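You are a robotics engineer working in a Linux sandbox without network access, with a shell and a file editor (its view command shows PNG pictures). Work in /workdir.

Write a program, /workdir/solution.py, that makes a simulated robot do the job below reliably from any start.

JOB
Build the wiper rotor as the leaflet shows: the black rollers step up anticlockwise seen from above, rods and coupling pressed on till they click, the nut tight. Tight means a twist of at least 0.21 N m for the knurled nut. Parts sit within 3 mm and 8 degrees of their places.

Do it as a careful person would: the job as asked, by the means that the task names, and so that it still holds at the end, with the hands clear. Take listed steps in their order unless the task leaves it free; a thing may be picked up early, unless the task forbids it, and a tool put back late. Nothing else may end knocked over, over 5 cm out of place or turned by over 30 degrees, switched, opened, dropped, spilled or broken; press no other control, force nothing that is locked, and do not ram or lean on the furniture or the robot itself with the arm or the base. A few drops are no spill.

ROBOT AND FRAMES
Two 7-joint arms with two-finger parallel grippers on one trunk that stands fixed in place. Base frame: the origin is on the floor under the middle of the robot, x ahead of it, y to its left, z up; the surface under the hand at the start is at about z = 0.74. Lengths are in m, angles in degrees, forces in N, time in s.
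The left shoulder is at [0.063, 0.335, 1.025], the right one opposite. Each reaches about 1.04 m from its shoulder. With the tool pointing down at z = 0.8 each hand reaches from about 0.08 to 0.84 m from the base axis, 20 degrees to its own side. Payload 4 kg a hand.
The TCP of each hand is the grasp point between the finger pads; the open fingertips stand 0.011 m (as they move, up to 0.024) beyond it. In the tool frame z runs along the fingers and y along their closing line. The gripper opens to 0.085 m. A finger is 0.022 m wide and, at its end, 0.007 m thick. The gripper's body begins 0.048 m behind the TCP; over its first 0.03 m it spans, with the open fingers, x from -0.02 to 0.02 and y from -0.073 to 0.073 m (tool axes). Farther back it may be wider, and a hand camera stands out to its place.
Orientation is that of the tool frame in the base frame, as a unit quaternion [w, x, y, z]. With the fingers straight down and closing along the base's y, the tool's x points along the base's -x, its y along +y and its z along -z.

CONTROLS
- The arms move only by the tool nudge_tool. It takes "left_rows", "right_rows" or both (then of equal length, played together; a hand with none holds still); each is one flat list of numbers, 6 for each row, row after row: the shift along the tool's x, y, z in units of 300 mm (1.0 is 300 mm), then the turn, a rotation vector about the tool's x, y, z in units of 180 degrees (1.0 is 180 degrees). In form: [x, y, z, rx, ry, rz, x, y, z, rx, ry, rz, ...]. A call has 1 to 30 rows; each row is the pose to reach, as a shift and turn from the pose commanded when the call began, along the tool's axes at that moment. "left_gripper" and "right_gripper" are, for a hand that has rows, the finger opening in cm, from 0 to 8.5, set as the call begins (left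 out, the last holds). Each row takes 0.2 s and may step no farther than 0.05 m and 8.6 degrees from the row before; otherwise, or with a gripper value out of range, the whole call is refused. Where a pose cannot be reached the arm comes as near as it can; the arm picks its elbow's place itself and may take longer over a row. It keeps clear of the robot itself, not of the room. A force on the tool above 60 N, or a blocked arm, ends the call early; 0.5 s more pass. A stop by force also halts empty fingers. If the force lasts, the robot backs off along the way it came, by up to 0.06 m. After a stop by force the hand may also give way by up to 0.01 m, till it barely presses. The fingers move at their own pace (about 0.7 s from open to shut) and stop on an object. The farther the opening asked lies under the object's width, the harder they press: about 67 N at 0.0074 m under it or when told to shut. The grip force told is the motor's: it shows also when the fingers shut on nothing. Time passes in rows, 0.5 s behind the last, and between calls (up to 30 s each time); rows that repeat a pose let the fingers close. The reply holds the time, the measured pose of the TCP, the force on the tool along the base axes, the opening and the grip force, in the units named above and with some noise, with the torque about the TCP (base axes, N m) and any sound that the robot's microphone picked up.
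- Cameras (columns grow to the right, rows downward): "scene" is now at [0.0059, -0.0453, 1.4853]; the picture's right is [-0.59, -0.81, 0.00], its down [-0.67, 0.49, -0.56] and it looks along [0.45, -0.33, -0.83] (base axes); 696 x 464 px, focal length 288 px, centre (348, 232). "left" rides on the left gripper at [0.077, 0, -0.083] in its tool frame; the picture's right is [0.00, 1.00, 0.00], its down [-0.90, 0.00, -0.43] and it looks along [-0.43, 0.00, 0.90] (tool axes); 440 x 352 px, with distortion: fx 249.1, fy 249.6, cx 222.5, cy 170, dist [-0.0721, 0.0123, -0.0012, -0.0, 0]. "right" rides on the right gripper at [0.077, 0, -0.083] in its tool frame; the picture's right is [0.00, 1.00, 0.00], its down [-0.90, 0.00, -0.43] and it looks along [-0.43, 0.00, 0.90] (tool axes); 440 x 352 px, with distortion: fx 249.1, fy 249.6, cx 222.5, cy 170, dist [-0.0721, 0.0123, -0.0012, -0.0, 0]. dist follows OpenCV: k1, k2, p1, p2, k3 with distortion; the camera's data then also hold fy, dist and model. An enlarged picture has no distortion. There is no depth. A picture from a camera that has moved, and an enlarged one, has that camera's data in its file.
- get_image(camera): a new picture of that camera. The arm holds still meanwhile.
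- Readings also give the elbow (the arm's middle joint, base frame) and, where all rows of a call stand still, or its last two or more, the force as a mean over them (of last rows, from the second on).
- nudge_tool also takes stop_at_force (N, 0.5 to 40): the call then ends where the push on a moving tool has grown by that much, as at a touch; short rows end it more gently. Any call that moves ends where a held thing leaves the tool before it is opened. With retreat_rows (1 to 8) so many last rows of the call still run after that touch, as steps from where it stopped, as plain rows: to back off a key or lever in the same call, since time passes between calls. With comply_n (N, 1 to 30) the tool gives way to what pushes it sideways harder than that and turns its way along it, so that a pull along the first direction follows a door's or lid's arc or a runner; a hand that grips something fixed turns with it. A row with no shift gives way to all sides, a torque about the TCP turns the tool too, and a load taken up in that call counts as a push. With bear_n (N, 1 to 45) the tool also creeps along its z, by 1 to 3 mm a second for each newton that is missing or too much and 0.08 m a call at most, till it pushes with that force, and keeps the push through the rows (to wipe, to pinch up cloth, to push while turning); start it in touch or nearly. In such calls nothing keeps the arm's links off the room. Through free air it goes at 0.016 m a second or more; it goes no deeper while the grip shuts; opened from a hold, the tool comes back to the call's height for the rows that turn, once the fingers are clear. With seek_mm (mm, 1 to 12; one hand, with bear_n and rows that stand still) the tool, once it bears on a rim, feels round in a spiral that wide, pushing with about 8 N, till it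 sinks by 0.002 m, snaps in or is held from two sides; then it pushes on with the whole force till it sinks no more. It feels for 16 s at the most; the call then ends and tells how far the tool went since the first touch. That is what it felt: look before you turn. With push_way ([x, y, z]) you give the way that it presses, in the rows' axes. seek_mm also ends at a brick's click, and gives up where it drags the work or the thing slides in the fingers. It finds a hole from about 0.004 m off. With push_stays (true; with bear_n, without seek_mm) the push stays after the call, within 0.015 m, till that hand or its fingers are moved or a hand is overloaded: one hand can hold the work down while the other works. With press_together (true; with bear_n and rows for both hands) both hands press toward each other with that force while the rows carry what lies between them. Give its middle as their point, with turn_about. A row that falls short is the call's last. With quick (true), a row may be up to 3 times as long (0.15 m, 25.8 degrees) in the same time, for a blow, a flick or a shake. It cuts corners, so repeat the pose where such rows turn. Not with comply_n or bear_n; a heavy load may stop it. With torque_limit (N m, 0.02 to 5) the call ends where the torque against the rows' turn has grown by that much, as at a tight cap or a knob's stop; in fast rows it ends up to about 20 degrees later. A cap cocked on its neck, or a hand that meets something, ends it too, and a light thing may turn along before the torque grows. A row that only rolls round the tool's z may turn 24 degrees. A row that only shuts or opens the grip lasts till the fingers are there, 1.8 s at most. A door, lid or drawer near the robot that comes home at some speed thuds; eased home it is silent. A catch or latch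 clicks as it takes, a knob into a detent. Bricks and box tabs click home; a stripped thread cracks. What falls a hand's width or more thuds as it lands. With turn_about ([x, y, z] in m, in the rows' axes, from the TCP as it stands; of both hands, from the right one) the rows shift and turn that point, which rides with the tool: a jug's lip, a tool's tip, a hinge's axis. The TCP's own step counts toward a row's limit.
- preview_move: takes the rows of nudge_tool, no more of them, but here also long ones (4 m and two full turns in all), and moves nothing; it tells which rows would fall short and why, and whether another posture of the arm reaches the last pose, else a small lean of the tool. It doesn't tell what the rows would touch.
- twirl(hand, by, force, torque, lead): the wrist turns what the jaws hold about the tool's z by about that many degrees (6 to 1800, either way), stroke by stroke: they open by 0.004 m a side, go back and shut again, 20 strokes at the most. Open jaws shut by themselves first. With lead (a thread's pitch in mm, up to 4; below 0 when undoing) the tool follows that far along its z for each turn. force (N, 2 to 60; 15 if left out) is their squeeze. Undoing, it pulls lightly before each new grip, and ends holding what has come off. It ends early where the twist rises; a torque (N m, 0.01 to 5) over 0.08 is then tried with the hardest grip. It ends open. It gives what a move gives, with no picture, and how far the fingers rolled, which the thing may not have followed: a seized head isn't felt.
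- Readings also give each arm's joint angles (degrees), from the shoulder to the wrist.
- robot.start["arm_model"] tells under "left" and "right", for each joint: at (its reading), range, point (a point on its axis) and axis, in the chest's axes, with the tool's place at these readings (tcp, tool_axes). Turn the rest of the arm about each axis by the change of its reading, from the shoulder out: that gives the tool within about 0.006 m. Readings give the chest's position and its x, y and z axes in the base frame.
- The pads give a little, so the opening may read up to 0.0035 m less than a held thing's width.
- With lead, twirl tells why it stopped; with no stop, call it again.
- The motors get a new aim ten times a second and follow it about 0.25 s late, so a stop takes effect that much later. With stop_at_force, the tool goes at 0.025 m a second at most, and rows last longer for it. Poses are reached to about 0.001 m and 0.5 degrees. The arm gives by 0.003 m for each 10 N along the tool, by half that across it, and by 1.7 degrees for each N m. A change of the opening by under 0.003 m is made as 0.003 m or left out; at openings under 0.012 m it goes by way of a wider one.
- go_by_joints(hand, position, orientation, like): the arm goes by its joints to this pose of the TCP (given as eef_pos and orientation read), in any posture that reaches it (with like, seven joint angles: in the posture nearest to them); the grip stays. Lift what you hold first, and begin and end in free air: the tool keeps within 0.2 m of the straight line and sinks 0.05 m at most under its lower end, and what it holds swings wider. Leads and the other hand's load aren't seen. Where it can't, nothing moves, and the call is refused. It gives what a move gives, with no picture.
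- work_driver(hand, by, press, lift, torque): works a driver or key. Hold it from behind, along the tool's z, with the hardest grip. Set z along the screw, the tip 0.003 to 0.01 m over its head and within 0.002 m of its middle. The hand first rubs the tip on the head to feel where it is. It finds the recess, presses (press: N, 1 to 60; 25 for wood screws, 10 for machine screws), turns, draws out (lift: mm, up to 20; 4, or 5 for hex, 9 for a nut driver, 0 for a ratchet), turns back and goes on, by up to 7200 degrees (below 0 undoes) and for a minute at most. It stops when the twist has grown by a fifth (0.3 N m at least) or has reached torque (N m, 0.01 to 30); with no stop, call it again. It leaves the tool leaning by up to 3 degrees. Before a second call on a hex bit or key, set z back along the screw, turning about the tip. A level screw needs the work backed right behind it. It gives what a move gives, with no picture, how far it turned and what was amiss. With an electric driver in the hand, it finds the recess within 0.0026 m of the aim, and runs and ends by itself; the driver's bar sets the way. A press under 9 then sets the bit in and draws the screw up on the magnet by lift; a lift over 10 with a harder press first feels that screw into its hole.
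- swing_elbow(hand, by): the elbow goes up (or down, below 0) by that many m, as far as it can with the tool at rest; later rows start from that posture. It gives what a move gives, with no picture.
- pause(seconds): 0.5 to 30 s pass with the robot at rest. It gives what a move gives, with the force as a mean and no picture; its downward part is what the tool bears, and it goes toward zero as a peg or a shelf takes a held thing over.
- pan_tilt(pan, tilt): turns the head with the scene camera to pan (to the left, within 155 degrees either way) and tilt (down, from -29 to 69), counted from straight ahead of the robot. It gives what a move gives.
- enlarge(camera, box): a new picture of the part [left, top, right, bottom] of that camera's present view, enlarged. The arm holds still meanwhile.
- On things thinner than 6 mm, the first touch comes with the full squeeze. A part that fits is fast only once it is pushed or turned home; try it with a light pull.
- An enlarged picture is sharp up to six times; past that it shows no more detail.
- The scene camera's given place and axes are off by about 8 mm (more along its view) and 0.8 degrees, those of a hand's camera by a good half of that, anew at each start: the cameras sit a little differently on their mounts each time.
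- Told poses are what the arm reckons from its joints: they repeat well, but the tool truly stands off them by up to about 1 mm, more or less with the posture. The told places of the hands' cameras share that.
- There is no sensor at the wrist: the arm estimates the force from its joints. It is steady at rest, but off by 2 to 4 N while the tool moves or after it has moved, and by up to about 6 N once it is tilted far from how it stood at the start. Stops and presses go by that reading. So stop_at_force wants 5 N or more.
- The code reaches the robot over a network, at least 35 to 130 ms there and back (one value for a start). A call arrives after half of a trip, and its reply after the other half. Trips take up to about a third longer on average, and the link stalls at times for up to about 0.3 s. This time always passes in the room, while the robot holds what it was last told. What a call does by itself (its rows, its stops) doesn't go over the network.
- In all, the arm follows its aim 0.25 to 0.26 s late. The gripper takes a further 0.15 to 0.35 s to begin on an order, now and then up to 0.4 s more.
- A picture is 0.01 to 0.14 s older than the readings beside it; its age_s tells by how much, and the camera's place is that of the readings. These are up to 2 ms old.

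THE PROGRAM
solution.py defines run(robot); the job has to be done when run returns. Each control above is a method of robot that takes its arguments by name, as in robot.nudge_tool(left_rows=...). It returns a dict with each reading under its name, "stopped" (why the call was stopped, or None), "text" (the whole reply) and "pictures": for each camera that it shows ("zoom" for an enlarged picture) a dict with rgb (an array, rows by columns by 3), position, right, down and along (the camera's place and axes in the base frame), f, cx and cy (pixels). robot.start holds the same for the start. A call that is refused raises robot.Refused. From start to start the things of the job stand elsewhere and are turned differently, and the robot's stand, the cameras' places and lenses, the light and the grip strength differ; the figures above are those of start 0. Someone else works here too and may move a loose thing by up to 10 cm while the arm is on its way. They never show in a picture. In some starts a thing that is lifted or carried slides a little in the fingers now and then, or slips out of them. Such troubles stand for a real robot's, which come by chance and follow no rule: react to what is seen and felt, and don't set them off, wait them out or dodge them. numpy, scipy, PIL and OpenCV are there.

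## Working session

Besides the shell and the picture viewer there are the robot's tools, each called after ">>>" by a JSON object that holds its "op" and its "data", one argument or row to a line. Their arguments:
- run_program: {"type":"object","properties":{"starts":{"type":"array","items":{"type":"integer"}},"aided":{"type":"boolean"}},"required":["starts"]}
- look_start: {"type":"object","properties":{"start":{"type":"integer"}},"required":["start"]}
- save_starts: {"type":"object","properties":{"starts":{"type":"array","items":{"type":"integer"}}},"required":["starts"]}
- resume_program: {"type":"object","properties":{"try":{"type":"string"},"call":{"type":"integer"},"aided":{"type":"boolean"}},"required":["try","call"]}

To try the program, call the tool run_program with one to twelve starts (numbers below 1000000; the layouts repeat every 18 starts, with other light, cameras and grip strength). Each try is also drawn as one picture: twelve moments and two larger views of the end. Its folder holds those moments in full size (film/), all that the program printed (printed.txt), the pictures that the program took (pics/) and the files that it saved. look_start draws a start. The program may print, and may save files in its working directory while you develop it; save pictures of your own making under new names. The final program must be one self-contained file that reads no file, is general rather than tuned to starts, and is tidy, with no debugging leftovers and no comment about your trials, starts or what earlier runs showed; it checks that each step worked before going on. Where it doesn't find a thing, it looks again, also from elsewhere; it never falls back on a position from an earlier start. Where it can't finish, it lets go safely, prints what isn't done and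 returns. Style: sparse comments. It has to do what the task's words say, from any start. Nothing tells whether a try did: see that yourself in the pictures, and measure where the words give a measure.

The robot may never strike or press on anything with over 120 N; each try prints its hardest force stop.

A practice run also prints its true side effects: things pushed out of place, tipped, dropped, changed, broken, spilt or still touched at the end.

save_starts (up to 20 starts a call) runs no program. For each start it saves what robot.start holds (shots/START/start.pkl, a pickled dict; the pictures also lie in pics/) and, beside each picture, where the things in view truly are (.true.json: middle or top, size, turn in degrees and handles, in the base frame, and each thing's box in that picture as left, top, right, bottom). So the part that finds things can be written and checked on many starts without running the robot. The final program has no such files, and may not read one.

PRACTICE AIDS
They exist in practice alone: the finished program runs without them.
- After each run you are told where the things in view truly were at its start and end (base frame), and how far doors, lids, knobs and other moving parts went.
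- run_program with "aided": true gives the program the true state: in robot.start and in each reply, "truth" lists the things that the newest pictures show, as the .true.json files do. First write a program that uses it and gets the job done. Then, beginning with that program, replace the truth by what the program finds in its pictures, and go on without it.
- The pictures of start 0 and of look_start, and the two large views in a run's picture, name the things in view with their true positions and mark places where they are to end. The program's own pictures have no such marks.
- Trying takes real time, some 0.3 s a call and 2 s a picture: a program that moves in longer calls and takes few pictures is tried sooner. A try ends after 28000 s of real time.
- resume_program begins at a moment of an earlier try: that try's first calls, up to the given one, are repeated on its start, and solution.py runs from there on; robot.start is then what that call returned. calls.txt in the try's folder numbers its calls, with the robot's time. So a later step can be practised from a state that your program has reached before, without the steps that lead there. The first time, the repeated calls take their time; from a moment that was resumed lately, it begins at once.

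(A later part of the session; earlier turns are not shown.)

```bash
cd /workdir; cat src/a_geom.py src/b_vision.py
```

```text
"""Builds the wiper rotor with the right arm, guided by its hand camera.

Lengths are in mm and angles in degrees; the robot's own units appear only in Hand.
"""
from itertools import product

import cv2
import numpy as np
from scipy.optimize import least_squares
from scipy.spatial import cKDTree
from scipy.spatial.transform import Rotation

UP = np.array([0.0, 0.0, 1.0])
BENCH = 740.0


class Trouble(Exception):
    """A step did not work; it may be tried again."""


class GiveUp(Exception):
    """The job cannot be carried on."""


def vec(*values):
    return np.array(values, float)


def norm(v):
    return float(np.linalg.norm(v))


def price(option):
    return option[0]


def wrap(angle, period=360.0):
    return (angle + period / 2) % period - period / 2


def bearing(v):
    return float(np.degrees(np.arctan2(v[1], v[0])))


def heading(angle):
    return vec(np.cos(np.radians(angle)), np.sin(np.radians(angle)), 0)


def turn(v):
    return Rotation.from_rotvec(v, degrees=True).as_matrix()


def turn_of(R):
    return Rotation.from_matrix(R).as_rotvec(degrees=True)


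def tool_axes(yaw, tilt=0.0):
    """Fingers down and leaning towards yaw by tilt; the camera is on the side opposite to yaw."""
    return turn(UP * yaw) @ turn([0, -tilt, 0]) @ np.diag([-1.0, 1.0, -1.0])


class Pose:
    def __init__(self, p=(0, 0, 0), R=np.eye(3)):
        self.p, self.R = np.array(p, float), R

    def __call__(self, points):
        return np.asarray(points) @ self.R.T + self.p

    def __mul__(self, other):
        return Pose(self(other.p), self.R @ other.R)

    def inverse(self):
        return Pose(-self.p @ self.R, self.R.T)

    def local(self, points):
        return (np.asarray(points) - self.p) @ self.R

    def shifted(self, d):
        return Pose(self.p + d, self.R)

    def varied(self, x):
        return Pose(self.p + self.R @ x[:3], self.R @ turn(x[3:]))

    @property
    def yaw(self):
        return bearing(self.R[:, 0])

    @property
    def lean(self):
        return float(np.degrees(np.arccos(np.clip(self.R[2, 2], -1, 1))))


def upright(p, yaw=0.0):
    return Pose(p, turn(UP * yaw))


def circle(x, y, z, r, n):
    a = np.linspace(0, 2 * np.pi, n, endpoint=False)
    out = np.stack([np.cos(a), np.sin(a), 0 * a], 1)
    return vec(x, y, z) + r * out, np.cross(UP, out)


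def segment(a, b, step):
    a, b = vec(*a), vec(*b)
    t = np.linspace(0, 1, max(2, int(norm(b - a) / step) + 1))[:, None]
    return a + t * (b - a), (b - a) / norm(b - a) + 0 * t


class Shape:
    """Circular rims (x, y, z, r), upright cylinders (x, y, z0, z1, r) and straight edges.

    Walls show their sides as edges; cores only hide what is behind them.
    """

    def __init__(self, rims=(), walls=(), cores=(), lines=()):
        self.rims, self.walls, self.cores, self.lines = list(rims), list(walls), list(cores), list(lines)

    def __add__(self, other):
        return Shape(self.rims + other.rims, self.walls + other.walls,
                     self.cores + other.cores, self.lines + other.lines)

    def at(self, x, y, z):
        def move(cylinders):
            return [(a + x, b + y, z0 + z, z1 + z, r) for a, b, z0, z1, r in cylinders]
        return Shape([(a + x, b + y, c + z, r) for a, b, c, r in self.rims], move(self.walls), move(self.cores),
                     [(vec(*a) + (x, y, z), vec(*b) + (x, y, z)) for a, b in self.lines])

    def solid(self):
        return Shape(cores=self.walls + self.cores)

    def hides(self, points, eye):
        hidden = np.zeros(len(points), bool)
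        d = eye - points
        d[np.abs(d[:, 2]) < 1e-6, 2] = 1e-6
        for x, y, z0, z1, r in self.walls + self.cores:
            ends = np.clip((vec(z0 + 0.3, z1 - 0.3) - points[:, 2:]) / d[:, 2:], 0, 1)
            t0, t1 = ends.min(1), ends.max(1)
            o = points[:, :2] - (x, y)
            t = np.clip(-(o * d[:, :2]).sum(1) / ((d[:, :2] ** 2).sum(1) + 1e-9), t0, t1)
            hidden |= (np.linalg.norm(o + t[:, None] * d[:, :2], axis=1) < r - 0.3) & (t1 > t0)
        return hidden

    def outline(self, eye):
        """The edge points seen from eye, and the edges' directions."""
        curves = [circle(*rim, int(np.clip(4 * rim[3], 24, 120))) for rim in self.rims]
        curves += [segment(a, b, 2.5) for a, b in self.lines]
        for x, y, z0, z1, r in self.walls:
            d = eye[:2] - (x, y)
            half = np.degrees(np.arccos(min(1.0, r / max(norm(d), 1e-6))))
            for side in (-1, 1):
                foot = vec(x, y, 0) + r * heading(bearing(d) + side * half)
                curves.append(segment(foot + UP * (z0 + 0.9), foot + UP * (z1 - 0.9), 2.5))
        points, along = np.vstack([c[0] for c in curves]), np.vstack([c[1] for c in curves])
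        seen = ~self.hides(points, eye)
        return points[seen], along[seen]

    def tops(self):
        """Points round the top of each cylinder, for keeping clear of it."""
        return np.vstack([circle(x, y, z1, r, int(np.clip(r, 8, 40)))[0] for x, y, _, z1, r in self.walls + self.cores])


def sleeve(height, radius, bore):
    return Shape([(0, 0, height, radius - 0.5), (0, 0, height, bore), (0, 0, 0.3, radius)],
                 [(0, 0, 0, height, radius)])


def marks(shape):
    """The part of the shape's outline that tells how it is turned."""
    return Shape([rim for rim in shape.rims if rim[0] or rim[1]], shape.walls, shape.cores)


PITCH_RADIUS = 44.0
SOCKETS = [PITCH_RADIUS * heading(120 * k) for k in range(3)]
SOCKET_TOP = 20.0
SHOULDER = 123.0
SHAFT_TOP = 192.0
ROD_FOOT = 4.5
COUPLING_FOOT = 178.0
THREAD_PITCH = 1.75
RUN_DOWN = 2160.0       # about how far the nut turns till it meets the dish
RACK_TOP = 30.0
RACK_SLOTS = [vec(0, y, 0) for y in (60, 0, -60)]


def spider_shape():
    shape = Shape([(0, 0, 20, 14.3), (0, 0, 20, 7.25)], cores=[(0, 0, 0, 20, 15)])
    for s in SOCKETS:
        side = np.cross(UP, s) * 5.5 / PITCH_RADIUS
        shape += Shape([(*s[:2], 8, 11), (*s[:2], 8, 5.6)], cores=[(*s[:2], 0, 8, 11), (*0.55 * s[:2], 0, 8, 5.5)],
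                       lines=[(0.4 * s + k * side + 8 * UP, 0.75 * s + k * side + 8 * UP) for k in (-1, 1)])
    return shape


def turned(*steps, top=(), bottom=()):
    """A round part as seen from any side: its steps (z0, z1, r) and the radii of further rims on its end faces."""
    rims = [(0, 0, z, r - 0.4) for z0, z1, r in steps for z in (z0, z1)]
    rims += [(0, 0, steps[-1][1], r) for r in top] + [(0, 0, 0, r) for r in bottom]
    return Shape(rims, [(0, 0, *step) for step in steps])


class Kind:
    def __init__(self, label, count, height, width, pinch, shape, body, colour, face=0, least=0.6, slide=0):
        self.label, self.count, self.height, self.width, self.shape = label, count, height, width, shape
        self.pinch = pinch      # height of the fingertips over its foot
        self.body = body        # its shape once it has fallen over
        self.colour = colour    # ranges of lightness and yellowness against the mat
        self.face = face        # radius of a circle on the top face, where its colour is read
        self.least = least      # how well its edges have to match
        self.slide = slide      # how far it may slide down its rod once let go
        self.keyed = not slide  # it has a right way up
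        self.hull = np.vstack([shape.tops(), shape.tops() * (1, 1, 0)])

    def at_rest(self, spot, yaw, lean):
        """Its pose over spot when it stands (lean 0), lies (90), is upside down (180) or leans."""
        R = turn(UP * yaw) @ turn([0, lean, 0])
        return Pose(spot + UP * (abs(R[2, 0]) * self.width + abs(R[2, 2]) * self.height) / 2 - R[:, 2] * self.height / 2, R)

    def width_at(self, grip):
        """Its width between the pads when grip is its pose in the tool's frame."""
        return self.height if abs(grip.R[1, 2]) > 0.7 else self.width


STEEL, YELLOW = ((-0.6, 3), (-0.4, 0.1)), ((-0.5, 3), (0.2, 3))
ROD_SHAPE = Shape([(0, 0, 135, 2.5), (0, 0, 0.5, 5)], [(0, 0, 0, 129, 5)], [(0, 0, 129, 135, 3)])
ROD = Kind('guide rod', 3, 135, 10, 103, ROD_SHAPE, ROD_SHAPE, STEEL)
RING = Kind('thrust ring', 3, 9, 22, 0.5, Shape([(0, 0, 9, 10.5), (0, 0, 9, 6.5)], cores=[(0, 0, 0, 9, 11)]),
            turned((0, 9, 11), top=[6.5], bottom=[6.5]), ((0, 3), (0.03, 0.7)), 8.5, slide=65)
BLACK = Kind('black roller', 3, 20, 26, 3, sleeve(20, 13, 7.5), turned((0, 20, 13), top=[7.5], bottom=[7.5]),
             ((-4, 0.3), (-0.45, 0.1)), 10, 0.42, slide=55)
WHITE = Kind('white roller', 6, 36, 26, 14, sleeve(36, 13, 7.5), turned((0, 36, 13), top=[7.5], bottom=[7.5]),
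             ((0.35, 3), (-0.4, 0.05)), 10, 0.7, slide=45)
SPIDER = Kind('top spider', 1, 20, 30, 10, spider_shape(), None, STEEL, 11, 0.5)
DISH = Kind('distributor dish', 1, 14, 54, 1.2,
            Shape([(0, 0, 12, 27), (0, 0, 12, 24.4), (0, 0, 14, 12), (0, 0, 14, 7.25)], cores=[(0, 0, 0, 12, 27), (0, 0, 0, 14, 12)]),
            turned((0, 12, 27), (12, 14, 12), top=[7.25], bottom=[7.25]), STEEL, 9.6, 0.5)
NUT = Kind('knurled nut', 1, 17, 32, 5, Shape([(0, 0, 17, 15.3), (0, 0, 17, 6.25)], cores=[(0, 0, 0, 17, 16)]),
           turned((0, 5, 11), (5, 17, 15.8), top=[6.25], bottom=[6.25]), YELLOW, 11, 0.7)
BAND = Shape([(0, 0, 8, 17), (0, 0, 12, 17)])
COUPLING = Kind('coupling', 1, 22, 34, 5, Shape([(0, 0, 22, 16.4), (0, 0, 0.1, 17)], [(0, 0, 0, 21.5, 17)]) + BAND,
                turned((0, 22, 17), bottom=[5]) + BAND, YELLOW, 4, 0.7)
LOOSE = [RING, BLACK, WHITE, SPIDER, DISH, NUT, COUPLING]

DISC = Shape([(0, 0, 12, 60)], cores=[(0, 0, 0, 12, 60)])
SHAFT = Shape(cores=[(0, 0, 12, 20, 15), (0, 0, 20, SHOULDER, 10.3), (0, 0, SHOULDER, 156, 7.3),
                     (0, 0, 156, 174, 6.3), (0, 0, 174, SHAFT_TOP, 5)])
BOSSES = Shape([(x, y, SOCKET_TOP, r) for x, y, _ in SOCKETS for r in (10.5, 6.7)],
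               cores=[(x, y, 12, SOCKET_TOP, 11) for x, y, _ in SOCKETS])
RACK = Shape(cores=[(0, y, 0, RACK_TOP, 19) for y in range(-60, 61, 15)],
             lines=[((x, -75, RACK_TOP), (x, 75, RACK_TOP)) for x in (-19, 19)]
             + [((-15, y, RACK_TOP), (15, y, RACK_TOP)) for y in (-79.5, 79.5)])


# From the rack's middle: the wall, the taped-off area, the logger and the places where a part may be put down.
WALL = -240.0
WORK_AREA = vec(-415, -235, -50), vec(70, 380, 50)
LOGGER = np.array([(x, y, 100) for x in range(-170, 0, 20) for y in range(480, 600, 20)], float)
SPOTS = np.array([(x, y, 0) for x in range(-370, -60, 30) for y in range(-160, 360, 30)], float)
# From the right end of its foot.
LEAFLET = np.array([(0.52 * z - 4, y, z) for y in range(-8, 450, 18) for z in range(0, 290, 18)])

# ---------------------------------------------------------------- seeing

MOUNT = Pose((76.7, 0, -83.0), np.stack([vec(0, 1, 0), vec(-0.9026, 0, -0.4305), vec(-0.4305, 0, 0.9026)], 1))
FRAME = (440, 352)
LENS_F, LENS_CENTRE = 249.3, vec(222.5, 170)


def sample(image, uv, how=cv2.INTER_LINEAR):
    return cv2.remap(image, uv.astype(np.float32), None, how, borderMode=cv2.BORDER_CONSTANT)


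def edge_field(log_image, valid=None):
    """Edge directions as doubled angles, near unit length at every clear edge."""
    gx = cv2.Sobel(log_image, cv2.CV_32F, 1, 0) / 8
    gy = cv2.Sobel(log_image, cv2.CV_32F, 0, 1) / 8
    field = np.dstack([(gx * gx - gy * gy).sum(2), (2 * gx * gy).sum(2)])
    power = np.linalg.norm(field, axis=2)
    floor = 12 * np.median(power if valid is None else power[valid]) + 2e-4
    field /= (power + floor)[..., None]
    return field if valid is None else field * valid[..., None]


def doubled(normals):
    return np.stack([normals[:, 0] ** 2 - normals[:, 1] ** 2, 2 * normals[:, 0] * normals[:, 1]], 1)


def screened(screens, points, eye):
    """Which points are hidden behind any of the screens (shape, pose)."""
    return sum((shape.hides(pose.local(points), pose.local(eye)) for shape, pose in screens), np.zeros(len(points))) > 0


class View:
    """An undistorted picture from the hand camera."""

    def __init__(self, picture, trim):
        axes = np.stack([picture['right'], picture['down'], picture['along']], 1)
        self.told = Pose(1000 * np.asarray(picture['position']), Rotation.from_matrix(axes).as_matrix())
        self.tool = self.told * MOUNT.inverse()
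        self.eye = self.told.varied(trim)
        self.f, self.centre = picture['f'], vec(picture['cx'], picture['cy']) - 0.5
        self.rgb = np.ascontiguousarray(picture['rgb'][..., :3])
        self.log = cv2.GaussianBlur(np.log(self.rgb.astype(np.float32) + 20), (0, 0), 0.8)
        self.field = edge_field(self.log)
        self.noise = float(np.median(np.linalg.norm(np.diff(self.log, axis=1), axis=2)))
        self.boxes = np.zeros((0, 2, 3))
        green = self.rgb[::2, ::2][self.log[::2, ::2, 1] - self.log[::2, ::2, 0] > 0.09]
        self.mat = np.median(green, axis=0) if len(green) > 200 else vec(60, 85, 70)

    def pixel(self, points):
        d = self.eye.local(points)
        return d[..., :2] / np.maximum(d[..., 2:], 1.0) * self.f + self.centre

    def ground(self, uv, z):
        uv = np.asarray(uv, float)
        d = np.concatenate([(uv - self.centre) / self.f, np.ones(uv.shape[:-1] + (1,))], -1) @ self.eye.R.T
        return self.eye.p + d * (z - self.eye.p[2]) / np.minimum(d[..., 2:], -0.2)

    def scale(self, point):
        return self.f / max(self.eye.local(point)[2], 1.0)

    def shows(self, points, margin=4):
        """Which points are in the picture and not behind the gripper."""
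        uv = self.pixel(points)
        inside = (uv > margin).all(-1) & (uv < vec(*self.rgb.shape[1::-1]) - margin).all(-1)
        eye = self.tool.local(self.eye.p)
        d = self.tool.local(points) - eye + 1e-9
        for low, high in self.boxes:
            a, b = (low - eye) / d, (high - eye) / d
            enter, leave = np.minimum(a, b).max(-1), np.maximum(a, b).min(-1)
            inside &= ~((enter < leave) & (enter < 1) & (leave > 0))
        return inside

    def outline(self, shape, pose, screens=()):
        points, along = shape.outline(pose.local(self.eye.p))
        seen = self.shows(pose(points)) & ~screened(screens, pose(points), self.eye.p)
        return points[seen], along[seen]

    def normals(self, pose, points, along):
        uv = self.pixel(pose(points))
        t = self.pixel(pose(points + 0.1 * along)) - uv
        t /= np.linalg.norm(t, axis=1)[:, None] + 1e-12
        return uv, t[:, ::-1] * (1, -1)

    def edges(self, pose, points, along, reach):
        """The nearest clear edge across each outline point: its pixel, the normal and a weight."""
        uv, n = self.normals(pose, points, along)
        if not len(uv):
            return uv, n, np.zeros(0)
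        k = np.arange(-np.ceil(reach) - 1.5, np.ceil(reach) + 1.6, 0.5)
        line = uv[:, None] + n[:, None] * k[:, None]
        profile = sum(sample(self.log, line + a * n[:, None, ::-1] * (1, -1), cv2.INTER_CUBIC) for a in (-1.5, 0, 1.5)) / 3
        g, k = np.linalg.norm(profile[:, 2:] - profile[:, :-2], axis=2), k[1:-1]
        least = max(0.025, 2.2 * self.noise)
        peak = (g[:, 1:-1] >= g[:, 2:]) & (g[:, 1:-1] > g[:, :-2]) & (g[:, 1:-1] > least) & (g[:, 1:-1] < 3)
        merit = peak * np.sqrt(g[:, 1:-1]) * np.exp(-0.5 * (k[1:-1] / reach) ** 2)
        i, j = np.arange(len(uv)), merit.argmax(1) + 1
        a, b, c = g[i, j - 1], g[i, j], g[i, j + 1]
        found = merit.max(1) > 0
        offset = found * (k[j] + 0.25 * np.clip((a - c) / np.minimum(a - 2 * b + c, -1e-9), -2, 2))
        return uv + n * offset[:, None], n, found * np.minimum(1, b / (3 * least))

    def support(self, shape, pose, screens=(), slack=0.5):
        """The share of the visible outline that has an edge within slack."""
        points, along = self.outline(shape, pose, screens)
        if len(points) < 10:
            return 0.0
        limit = max(1.0, slack * self.scale(pose(points.mean(0))))
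        uv, n, w = self.edges(pose, points, along, limit)
        aligned = (sample(self.field, uv[None])[0] * doubled(n)).sum(1) > 0.1
        return float(np.mean((w > 0) & aligned & (np.linalg.norm(uv - self.pixel(pose(points)), axis=1) < limit)))

    def covered(self, screens):
        """Which pixels show any of the screens, the rotor's disc apart."""
        mask = np.zeros(self.rgb.shape[:2], np.uint8)
        for shape, pose in screens:
            for x, y, z0, z1, r in shape.walls + shape.cores:
                rims = pose(np.vstack([circle(x, y, z, r + 1, 16)[0] for z in (z0, z1)]))
                if r < 50:
                    cv2.fillConvexPoly(mask, cv2.convexHull(np.clip(self.pixel(rims), -3000, 3000).astype(np.int32)), 1)
        return mask > 0

    def blurred(self, step, point, masked=()):
        """The edge field, softened for a search in such steps, without the edges of the masked things."""
        return cv2.GaussianBlur(self.field * ~self.covered(masked)[..., None], (0, 0), max(0.5, 0.4 * step * self.scale(point)))

    def scores(self, field, pose, points, along, shifts):
        """How well the outline matches the field at each of the shifts."""
        n = doubled(self.normals(pose, points, along)[1])
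        return (sample(field, self.pixel(pose(points)[None] + shifts[:, None])) * n).sum(2).mean(1)

    def search(self, shape, poses, shifts, step, screens=(), masked=()):
        """The best match among the poses, each tried with all the shifts."""
        field, best, merit = self.blurred(step, poses[0].p, masked), poses[0], -np.inf
        for pose in poses:
            points, along = self.outline(shape, pose, screens)
            if len(points) < 10:
                continue
            score = self.scores(field, pose, points, along, shifts)
            if score.max() > merit:
                best, merit = pose.shifted(shifts[score.argmax()]), score.max()
        return best

    def green(self, points):
        """Which points are as green as the mat."""
        colour = sample(self.log, self.pixel(points))
        return colour[..., 1] - colour[..., 0] > 0.45 * np.log((self.mat[1] + 20) / (self.mat[0] + 20))

    def colour(self, points):
        """The median colour of those points that can be seen."""
        points = points[self.shows(points, 1)]
        if len(points) < 3:
            return None
        return np.median(sample(self.rgb, self.pixel(points)[None])[0], axis=0)


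def grid(a, b, reach_a, reach_b, step):
    i, j = np.meshgrid(np.arange(-(reach_a // step), reach_a // step + 1), np.arange(-(reach_b // step), reach_b // step + 1))
    return step * (i.reshape(-1, 1) * vec(*a) + j.reshape(-1, 1) * vec(*b))


def level_grid(reach, step):
    return grid((1, 0, 0), (0, 1, 0), reach, reach, step)


def fit(views, shape, pose, spread, reach=2.0, screens=(), trim=None, trim_spread=None, prior=None):
    """Settles the pose on the edges in the views; spread is how far each of its six numbers may go from prior.

    With trim, the camera's mounting error is fitted too and returned as well.
    """
    prior = prior or pose
    sigma = np.maximum(np.concatenate([spread, [] if trim is None else trim_spread]), 1e-3)
    start = prior.inverse() * pose
    x = np.concatenate([start.p, turn_of(start.R), [] if trim is None else trim])

    def place(x):
        if trim is not None:
            for view in views:
                view.eye = view.told.varied(x[6:])
        return prior.varied(x[:6])

    def project(x):
        now = place(x)
        return np.vstack([view.pixel(now(points)) for view, (points, _) in zip(views, outlines)])

    widest = max(2.0, reach * views[0].scale(pose.p))
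    for pixels in np.geomspace(widest, 1.5, 5):
        now = place(x)
        outlines = [view.outline(shape, now, screens) for view in views]
        uv, n, w = map(np.concatenate, zip(*[view.edges(now, *o, pixels) for view, o in zip(views, outlines)]))
        if w.sum() < 5:
            break
        base = project(x)
        J = np.stack([((project(x + 0.01 * e) - base) * n).sum(1) * 100 for e in np.eye(len(x))], 1) * sigma
        r0, step, soft = ((base - uv) * n).sum(1), np.zeros(len(x)), max(0.5, pixels / 3)
        for _ in range(4):
            weight = 0.1 * w / (soft ** 2 + (r0 + J @ step) ** 2)
            step = -np.linalg.solve(J.T @ (J * weight[:, None]) + np.eye(len(x)), J.T @ (weight * r0) + x / sigma)
        x = x + sigma * step
    return place(x) if trim is None else (place(x), x[6:])


def raster(view, z, step):
    """A level grid of points that covers the picture."""
    h, w = view.rgb.shape[:2]
    corners = view.ground([(0, 0), (w, 0), (0, h), (w, h)], z)
    low = np.maximum(corners.min(0), view.eye.p - 480)
    high = np.minimum(corners.max(0), view.eye.p + 480)
    x, y = np.meshgrid(np.arange(low[0], high[0], step), np.arange(low[1], high[1], step))
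    return np.dstack([x, y, z + 0 * x])


def peaks(score, least, apart):
    return np.argwhere((score > least) & (score >= cv2.dilate(score, np.ones((apart, apart), np.uint8))))


class TopView:
    """A picture redrawn as from straight above, true to scale (1 px = 1 mm) at one height."""

    def __init__(self, view, z):
        self.points = raster(view, z, 1)
        (h, w), (rows, columns) = view.rgb.shape[:2], self.points.shape[:2]
        self.valid = np.repeat(np.repeat(view.shows(self.points[::4, ::4]), 4, 0), 4, 1)[:rows, :columns]
        self.valid = cv2.erode(self.valid.astype(np.uint8), np.ones((5, 5), np.uint8)) > 0
        blur = 0.5 * view.scale(view.ground((w / 2, h / 2), z))
        source = cv2.GaussianBlur(view.log, (0, 0), blur) if blur > 0.6 else view.log
        self.field = edge_field(sample(source, view.pixel(self.points)), self.valid if self.valid.any() else None)

    def match(self, points, along, least):
        """Places where the outline, seen from above, matches at least that well."""
        half = int(np.abs(points[:, :2]).max()) + 3
        kernel = np.zeros((2 * half + 1, 2 * half + 1, 2), np.float32)
        cell = np.round(points[:, :2]).astype(int) + half
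        np.add.at(kernel, (cell[:, 1], cell[:, 0]), -doubled(along) / len(points))
        score = sum(cv2.filter2D(self.field[..., c], -1, kernel[..., c], borderType=cv2.BORDER_CONSTANT) for c in (0, 1))
        return [(float(score[i, j]), self.points[i, j]) for i, j in peaks(score, least, 13)]


def flat_outline(shape, z):
    """The shape's edges at about that height, closely sampled."""
    curves = [circle(*rim, int(8 * rim[3])) for rim in shape.rims if abs(rim[2] - z) < 1]
    curves += [segment(a, b, 1) for a, b in shape.lines if abs(a[2] - z) < 1]
    return np.vstack([c[0] for c in curves]), np.vstack([c[1] for c in curves])
```

```bash
cd /workdir; cat src/c_find.py src/d_hand.py
```

```text
# ---------------------------------------------------------------- finding

class Part:
    def __init__(self, kind, pose, merit=1.0):
        self.kind, self.pose, self.merit = kind, pose, merit

    @property
    def rest(self):
        return 90 * round(self.pose.lean / 90)

    @property
    def askew(self):
        """Whether it leans on something or lies on top of it."""
        return abs(self.pose.lean - self.rest) > 6 or abs(self.points[:, 2].min() - BENCH) > 6

    @property
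    def standing(self):
        return not self.rest and not self.askew

    @property
    def screen(self):
        return self.kind.body if self.rest else self.kind.shape, self.pose

    @property
    def middle(self):
        return self.pose(self.kind.height / 2 * UP)

    @property
    def points(self):
        levels = np.linspace(0, 1, 2 + self.kind.height // 14 * bool(self.rest))
        return self.pose(np.vstack([self.kind.shape.tops() * (1, 1, t) for t in levels]))

    def reversed(self):
        return Part(self.kind, self.pose * Pose(self.kind.height * UP, turn([0, 180, 0])), self.merit)


def tint(view, points):
    """Lightness, redness and yellowness at the points, compared with the mat."""
    colour = view.colour(points)
    if colour is None:
        return None
    ratio = np.log((colour + 3) / (view.mat + 3))
    return ratio.mean(), ratio[0] - ratio[1], ratio[1] - ratio[2]


def has_colour(view, kind, pose):
    if pose.lean < 20 and kind is ROD:
        return True
    if pose.lean < 20:
        seen = tint(view, pose(circle(0, 0, kind.height, kind.face, 24)[0]))
    else:
        seen = tint(view, pose(np.vstack([circle(0, 0, t * kind.height, 0.28 * kind.width, 10)[0] for t in (0.2, 0.5, 0.8)])))
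    slack = 0 if pose.lean < 20 else 0.4
    return seen is not None and seen[1] > 0.05 and kind.colour[0][0] - slack <= seen[0] <= kind.colour[0][1] \
        and kind.colour[1][0] <= seen[2] <= kind.colour[1][1]


def mat_share(view, points):
    """The share of the visible points that show the mat."""
    points = points[view.shows(points, 1)]
    return float(view.green(points[None]).mean()) if len(points) > 4 else 0.0


def best_yaw(view, shape, p, screens=()):
    pose = view.search(shape, [upright(p, a) for a in range(0, 120, 4)], level_grid(2, 1), 2, screens)
    return fit([view], shape, pose, (3, 3, 0, 0, 0, 5), screens=screens)


def sight_rotor(view, shape):
    found = []
    for _, p in TopView(view, BENCH + 12).match(*flat_outline(DISC, 12), 0.25):
        pose = best_yaw(view, shape, vec(p[0], p[1], BENCH))
        if view.shows(pose(np.array(SOCKETS) + 12 * UP)).all():
            found.append((view.support(shape, pose, slack=0.8), pose))
    return max(found, key=lambda f: f[0], default=(0.0, None))


def sight_rack(view):
    top, found = TopView(view, BENCH + RACK_TOP), []
    points, along = flat_outline(RACK, RACK_TOP)
    for yaw in range(-9, 10, 3):
        R = turn(UP * yaw)
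        found += [(score, upright((p[0], p[1], BENCH), yaw)) for score, p in top.match(points @ R.T, along @ R.T, 0.3)]
    for score, pose in sorted(found, key=lambda f: -f[0]):
        face = pose(grid((1, 0, 0), (0, 1, 0), 12, 72, 6) + RACK_TOP * UP)
        if view.shows(face).all() and mat_share(view, face) < 0.3 and mat_share(view, pose(segment((-45, -70, 0), (-45, 70, 0), 5)[0])) > 0.4:
            return score, fit([view], RACK, pose, (3, 3, 0, 0, 0, 3))
    return 0.0, None


def sight_leaflet(views, rack):
    """The right end of the leaflet's foot, where paper begins behind the rack."""
    along = np.arange(200, -180, -3.0)

    def paper(line, depth):
        points, votes = line(np.c_[depth + 0 * along, along, 0 * along]), 0 * along
        for view in views:
            colour = sample(view.rgb, view.pixel(points)[None])[0].astype(float)
            votes += view.shows(points) * np.sign(colour[:, 0] - 1.8 * view.mat[0])
        return np.sign(votes)

    best = (60, rack * upright((35, -110, 0)))
    for line in (rack * upright((x, 0, 0), yaw) for x in range(25, 85, 3) for yaw in range(-6, 7, 3)):
        gain = np.cumsum(2 * paper(line, 4) - paper(line, -4))
        if gain.max() > best[0]:
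            best = (gain.max(), line * upright((0, along[gain.argmax()], 0)))
    return best[1]


def sight_parts(view, kinds):
    """The parts of these kinds that stand on the mat."""
    found, tops = [], {}
    for kind in kinds:
        level = kind.shape.rims[0][2]
        if level not in tops:
            tops[level] = TopView(view, BENCH + level)
        for score, p in tops[level].match(*flat_outline(kind.shape, level), kind.least):
            pose = upright((p[0], p[1], BENCH))
            if not has_colour(view, kind, pose) or mat_share(view, pose(circle(0, 0, 0, kind.width / 2 + 12, 36)[0])) < 0.3:
                continue
            if kind is SPIDER:
                pose = best_yaw(view, kind.shape, pose.p)
                if view.support(Shape(kind.shape.rims[2:]), pose, slack=0.8) < 0.5:
                    continue
            found.append(Part(kind, pose, score))
    return found


def patches(view, kind, rest, screens):
    """Poses at which a patch that isn't mat, nor any known thing, has the size of the fallen part."""
    points = raster(view, BENCH + (kind.width if rest == 90 else kind.height) / 2, 2)
    odd, known = ~view.green(points), np.zeros(points.shape[:2], np.uint8)
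    known[odd] = screened(screens, view.ground(view.pixel(points[odd]), BENCH), view.eye.p)
    known = cv2.dilate(known, np.ones((5, 5), np.uint8)) > 0
    field = (view.shows(points) * np.where(odd, ~known, -1)).astype(np.float32)
    half = (max(kind.height, kind.width) + 30) // 4
    x, y = 2.0 * np.mgrid[-half:half + 1, -half:half + 1][::-1]
    yaws, scores = range(0, 180, 180 if rest == 180 else 3 if kind is ROD else 15), []
    for c, s, _ in map(heading, yaws):
        beyond = np.hypot(x, y) - kind.width / 2 if rest == 180 else \
            np.maximum(abs(c * x + s * y) - kind.height / 2, abs(c * y - s * x) - kind.width / 2)
        inner, outer = beyond < -0.5, (beyond > 3) & (beyond < 8)
        scores.append(cv2.filter2D(field, -1, inner / inner.sum() - 0.6 * outer / outer.sum(), borderType=cv2.BORDER_CONSTANT))
    best, score = np.argmax(scores, axis=0), np.max(scores, axis=0)
    found = sorted(peaks(score, 0.7 if kind is ROD else 0.9, half | 1), key=lambda cell: -score[tuple(cell)])
    return [kind.at_rest(vec(*points[i, j, :2], BENCH), yaws[best[i, j]], rest) for i, j in found[:6]]


def rated(views, kind, pose, screens):
    return Part(kind, pose, np.mean([view.support(kind.body, pose, screens, slack=0.7) for view in views]))


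def settle(views, kind, spot, yaw, rest, screens, reach):
    """The part in that rest that best fits the views near spot."""
    turns = [0] if rest != 90 else range(-4, 5) if kind is ROD else range(-24, 25, 6)
    poses, shifts = [kind.at_rest(spot, yaw + a, rest) for a in turns], level_grid(reach, 1)
    spread = (1, 3, 3, 4, 0.5, 0) if rest == 90 else (3, 3, 1, 0, 0, 0)
    starts = [view.search(kind.body, poses, shifts, 1, screens, screens if reach > 20 else ()) for view in views]
    found = [rated(views, kind, fit(views, kind.body, start, spread, screens=screens), screens) for start in starts]
    return max(found, key=lambda part: part.merit)


def settle_askew(views, kind, spot, yaw, screens):
    """The part that best fits all the views near spot, at any lean and height."""
    if kind is ROD:
        ways = product(yaw + np.arange(-14, 15, 2), range(66, 115, 4))
    else:
        ways = [(yaw, lean) for lean in range(0, 181 if kind.keyed else 91, 15)
                for yaw in np.arange(0, 360, 15 / max(np.sin(np.radians(lean)), 0.04))]
    shifts = np.vstack([level_grid(24, 3) + z * UP for z in range(-15, 28, 3)])
    fields, starts = [view.blurred(3, spot, screens) for view in views], []
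    for pose in (kind.at_rest(spot, *way) for way in ways):
        score = 0
        for view, field in zip(views, fields):
            points, along = kind.body.outline(pose.local(view.eye.p))
            every = 1 + len(points) // 70
            score += view.scores(field, pose, points[::every], along[::every], shifts)
        starts.append((-score.max(), pose.shifted(shifts[score.argmax()])))
    poses = [fit(views, kind.body, pose, (3, 3, 3, 8, 8, 0), 2.5, screens) for _, pose in sorted(starts, key=price)[:8]]
    return max((rated(views, kind, pose, screens) for pose in poses), key=lambda part: evidence(views, part, screens))


def credible(views, part):
    """Whether it has its colour; a lying rod must have mat on both sides, or any straight edge would pass for one."""
    sides = [part.pose(segment((0, y, 0), (0, y, ROD.height), 4)[0]) for y in (-11, 11) if part.kind is ROD and part.rest]
    return any(has_colour(view, part.kind, part.pose) for view in views) \
        and all(max(mat_share(view, side) for view in views) > 0.25 for side in sides)


def sight_fallen(view, kind, screens):
    """The parts of this kind that lie on their side or upside down."""
    found = []
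    for rest in (90, 180) if kind in (DISH, NUT, COUPLING) else (90,) if kind.body else ():
        for pose in patches(view, kind, rest, screens):
            if has_colour(view, kind, pose):
                spot = vec(*Part(kind, pose).middle[:2], BENCH)
                found.append(settle([view], kind, spot, bearing(pose.R[:, 2]), rest, screens, 5))
    return [part for part in found if part.merit > 0.45 and credible([view], part)]


def evidence(views, part, screens):
    """How many more of the part's edge points are seen in the views than missed."""
    body, pose = part.kind.body, part.pose
    return sum(len(view.outline(body, pose, screens)[0]) * (2 * view.support(body, pose, screens, slack=0.7) - 1) for view in views)


def pointing(views, rod):
    """The lying rod with its tip at the end that looks narrower."""
    ends = [rod.pose(grid((0, 1, 0), (0, 0, 1), 9, 0.5, 0.25) + z * UP) for z in (2, ROD.height - 2)]
    taper = sum(mat_share(view, ends[1]) - mat_share(view, ends[0]) for view in views if view.shows(np.vstack(ends)).all())
    return rod if taper >= 0 else rod.reversed()


def identify(views, part, screens):
    """The part as it rests about there, or None."""
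    kind, spot, yaw = part.kind, vec(*part.middle[:2], BENCH), bearing(part.pose.R[:, 2])
    if kind is ROD:
        best = settle(views, kind, spot, yaw, part.rest, screens, 20 if part.rest else 60)
    else:
        ways = [(0, 0)] + [(0, 180)] * kind.keyed + [(yaw, 90) for yaw in range(0, 360 if kind.keyed else 180, 45)]
        best = max((settle(views, kind, spot, *way, screens, 20) for way in ways), key=lambda p: evidence(views, p, screens))
    if best.merit < 0.85 and len(views) > 1 and (kind is not ROD or part.rest):
        other = settle_askew(views, kind, spot, yaw, screens)
        best = other if other.askew and other.merit > best.merit + 0.04 else best
    if best.merit > (0.6 if kind in (ROD, DISH) else 0.7) + 0.1 * (len(views) == 1) and credible(views, best):
        return pointing(views, best) if kind is ROD and best.rest else best
    return None


def distinct(sightings, screens):
    """One part for each thing in the sightings (part, view); what only overlaps a better one is left out."""
    parts, screens = [], list(screens)
    for part, view in sorted(sightings, key=lambda s: -s[0].merit - (s[0].kind in (SPIDER, DISH))):
        same = [p for p in parts if p.kind is part.kind and norm(p.middle - part.middle) < 15]
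        behind = view.ground(view.pixel(part.middle if part.rest else part.pose(part.kind.height * UP)), BENCH)[None]
        if same:
            same[0].merit = min(same[0].merit + 0.08, 1.0)
        elif not screened(screens, behind, view.eye.p)[0]:
            parts.append(part)
            screens.append(part.screen)
    return parts

# ---------------------------------------------------------------- moving

SHOULDERS = {'right': vec(60, -330, 1025), 'left': vec(60, 330, 1025)}
UPPER_ARM, FOREARM, WRIST_TO_TCP = 420.8, 314.3, 309.5
PALM = -48.0


def tip_reach(opening):
    """How far the fingertips stand beyond the TCP."""
    return float(np.interp(opening, [0, 26, 42, 54, 70, 85], [24, 23.2, 21.6, 19.7, 16, 11]))


def gripper_boxes(opening):
    half, tip = opening / 2, tip_reach(opening)
    boxes = [((-14, -42, -105), (14, 42, PALM)), ((-38, -38, -300), (38, 38, -104)),
             ((-57, -21, -129), (-30, 21, -87)), ((63, -17, -123), (103, 17, -86)),
             ((30, -8, -134), (70, 8, -107)), ((30, -46, -170), (86, 46, -137)), ((-65, -65, -380), (65, 65, -230))]
    finger = [((-11, half, tip - 38), (11, half + 7.5, tip)), ((-9, half + 7, tip - 42), (9, half + 13.5, tip - 6)),
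              ((-14.5, half, tip - 47), (14.5, half + 16, tip - 38)), ((-14.5, half, tip - 60), (14.5, half + 37, tip - 46)),
              ((-20, min(half, 14), -90), (20, half + 15, tip - 60)), ((-12, 40, -98), (12, max(70, half + 40), tip - 66))]
    for (x0, y0, z0), (x1, y1, z1) in finger:
        boxes += [((x0, y0, z0), (x1, y1, z1)), ((x0, -y1, z0), (x1, -y0, z1))]
    return np.array(boxes, float)


def posture(tool):
    """With the elbow up: shoulder-to-wrist distance, the wrist's bend and its roll (joint 7)."""
    d = tool.p - WRIST_TO_TCP * tool.R[:, 2] - SHOULDERS['right']
    span = norm(d)
    inner = np.arccos(np.clip((span ** 2 + FOREARM ** 2 - UPPER_ARM ** 2) / (2 * span * FOREARM), -1, 1))
    pitch = np.arcsin(d[2] / span) - inner
    forearm = np.cos(pitch) * heading(bearing(d)) + np.sin(pitch) * UP
    hinge = tool.R.T @ np.cross(forearm, tool.R[:, 2])
    bend = np.degrees(np.arccos(np.clip(forearm @ tool.R[:, 2], -1, 1)))
    swivel = np.degrees(np.arccos(np.clip(tool.R @ hinge @ heading(bearing(d) + 90) / (norm(hinge) + 1e-9), -1, 1)))
    return span, bend, float(np.degrees(np.arctan2(hinge[0], -hinge[1]))), swivel


class Chain:
    """The arm's joints, from the robot's own model."""

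    def __init__(self, start, side):
        model, chest = start['arm_model'][side], 1000 * vec(*start['chest position'])
        self.at, self.axes = vec(*model['at']), np.array(model['axis'])
        self.points = 1000 * np.array(model['point']) + chest
        self.tool = Pose(1000 * vec(*model['tcp']) + chest, Rotation.from_matrix(np.array(model['tool_axes']).T).as_matrix())

    def forward(self, angles):
        pose, points, axes = Pose(), [], []
        for point, axis, angle in zip(self.points, self.axes, angles - self.at):
            points.append(pose(point))
            axes.append(pose.R @ axis)
            R = turn(axis * angle)
            pose = pose * Pose(point - R @ point, R)
        return pose * self.tool, np.array(points), np.array(axes)

    def solve(self, goal):
        """Joint angles for a pose, with the elbow up."""
        angles = vec(bearing(goal.p - self.points[0]), 25, 0, 85, 0, 70, posture(goal)[2])
        free = [0, 1, 3, 4, 5, 6]
        for _ in range(40):
            tool, points, axes = self.forward(angles)
            error = np.r_[goal.p - tool.p, 300 * np.radians(turn_of(goal.R @ tool.R.T))]
            J = np.vstack([np.cross(axes, tool.p - points).T, 300 * axes.T])[:, free]
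            step = np.degrees(np.linalg.solve(J.T @ J + 100 * np.eye(6), J.T @ error))
            angles[free] += step * min(1, 15 / (np.abs(step).max() + 1e-9))
            if np.abs(step).max() < 0.05:
                break
        return angles

    def swing(self, start, goal):
        """The tool's poses as all the joints turn evenly from start to goal."""
        count = 2 + int(max(np.abs(goal - start)[:6].max() / 2.5, abs(goal[6] - start[6]) / 8))
        return [self.forward(angles)[0] for angles in np.linspace(start, goal, count)]


def eased(poses, pace=1.0):
    """Rows along a path of closely spaced poses, starting and ending gently."""
    costs = [max(norm(b.p - a.p) / 45, norm(turn_of(a.R.T @ b.R)) / 7.8, 1e-6) for a, b in zip(poses, poses[1:])]
    marks = np.r_[0, np.cumsum(costs)] / pace
    count = int(np.ceil(max(1.35 * marks[-1], min(3, 8 * marks[-1]), 1)))
    speed = np.minimum(1, np.minimum(np.arange(count) + 0.8, count - np.arange(count) - 0.2) / (0.25 * count))
    rows = []
    for mark in np.cumsum(speed) / speed.sum() * marks[-1]:
        i = min(np.searchsorted(marks, mark), len(poses) - 1)
        a, b, t = poses[i - 1], poses[i], (mark - marks[i - 1]) / (marks[i] - marks[i - 1])
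        rows.append(Pose(a.p + t * (b.p - a.p), a.R @ turn(t * turn_of(a.R.T @ b.R))))
    return rows


class Hand:
    def __init__(self, robot, side):
        self.robot, self.side = robot, side
        self.chain = Chain(robot.start, side)
        self.bias = np.zeros(3)
        self.trim = np.zeros(6)
        self.heard = ''
        self.read(robot.start)
        self.aim = self.tool

    def read(self, reply):
        w, x, y, z = reply[self.side + '_orientation']
        self.reply = reply
        self.tool = Pose(1000 * vec(*reply[self.side + '_eef_pos']) + self.bias, Rotation.from_quat([x, y, z, w]).as_matrix())
        self.opening = 1000 * reply[self.side + '_opening']
        self.force = vec(*reply[self.side + '_force'])
        self.torque = vec(*reply[self.side + '_ft_torque'])
        self.joints = vec(*reply[self.side + '_joint angles'])
        self.heard += ' '.join(line for line in reply['text'].splitlines() if line.startswith('heard'))
        return reply['stopped']

    def play(self, rows, grip=None, onward=False, **options):
        """Goes through the poses, one a row; returns why it was stopped, or None.

        With onward they count from the last row instead of from the tool, which gives way under load.
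        """
        if grip is not None:
            options[self.side + '_gripper'] = float(np.clip(grip, 0, 85)) / 10
        if not onward:
            self.aim = self.tool
        for first in range(0, len(rows), 30):
            numbers, last = [], np.zeros(3)
            for pose in rows[first:first + 30]:
                step = self.aim.inverse() * pose
                short = turn_of(step.R)
                last = min(short, short * (1 - 360 / max(norm(short), 1e-6)), key=lambda v: norm(v - last))
                numbers += [float(v) for v in np.r_[step.p / 300, last / 180]]
            stopped = self.read(self.robot.nudge_tool(**{self.side + '_rows': numbers}, **options))
            if stopped:
                return stopped
            self.aim = pose
        return None

    def go(self, goal, pace=1.0, rest=0, **options):
        return self.play(eased([self.tool, goal], pace) + [goal] * rest, **options)

    def grip(self, opening):
        return self.play([self.tool] * 2, grip=opening)

    def bear(self, force, rows=(), **options):
        """Presses straight down with that force."""
        return self.play(rows or [self.tool] * 4, bear_n=force, push_way=[float(v) for v in -UP @ self.tool.R], **options)

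    def unload(self):
        self.bear(2, [self.tool] * 6)

    def let_go(self, opening):
        """Takes the push off first, so that the hand doesn't dive as the fingers open."""
        if self.force[2] > 5:
            self.unload()
        self.grip(opening)

    def jump(self, goal):
        """Goes by the joints, which keeps the elbow up; rows would swing it towards the wall as the wrist rolls."""
        x, y, z, w = Rotation.from_matrix(goal.R).as_quat()
        return self.read(self.robot.go_by_joints(
            hand=self.side, position=[float(v) for v in (goal.p - self.bias) / 1000],
            orientation=[float(v) for v in (w, x, y, z)], like=[float(v) for v in self.chain.solve(goal)]))

    def raise_elbow(self, wall):
        if 1000 * self.reply[self.side + '_elbow'][1] < wall + 140:
            self.read(self.robot.swing_elbow(hand=self.side, by=0.15))

    def snap(self, box):
        view = View(self.robot.enlarge(camera=self.side, box=[int(round(v)) for v in box])['pictures']['zoom'], self.trim)
        view.boxes = np.delete(gripper_boxes(self.opening), range(1, 7), 0)
        self.bias = self.bias + view.tool.p - self.tool.p
        self.tool = view.tool
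        return view

    def look(self, points, margin=10.0):
        """An enlarged picture that holds the points, with margin round them."""
        d = (self.tool * MOUNT.varied(self.trim)).local(np.atleast_2d(points))
        depth = np.maximum(d[:, 2:], 30)
        uv = d[:, :2] / depth
        uv = LENS_CENTRE + LENS_F * uv / (1 + 0.06 * np.minimum((uv ** 2).sum(1, keepdims=True), 1))
        pad = margin * LENS_F / depth
        low, high = np.clip((uv - pad).min(0), 0, FRAME), np.clip((uv + pad).max(0), 0, FRAME)
        size = vec(*FRAME) * np.clip(((high - low) / FRAME).max(), 0.2, 1)
        low = np.clip((low + high - size) / 2, 0, FRAME - size)
        return self.snap([*low, *(low + size)])
```

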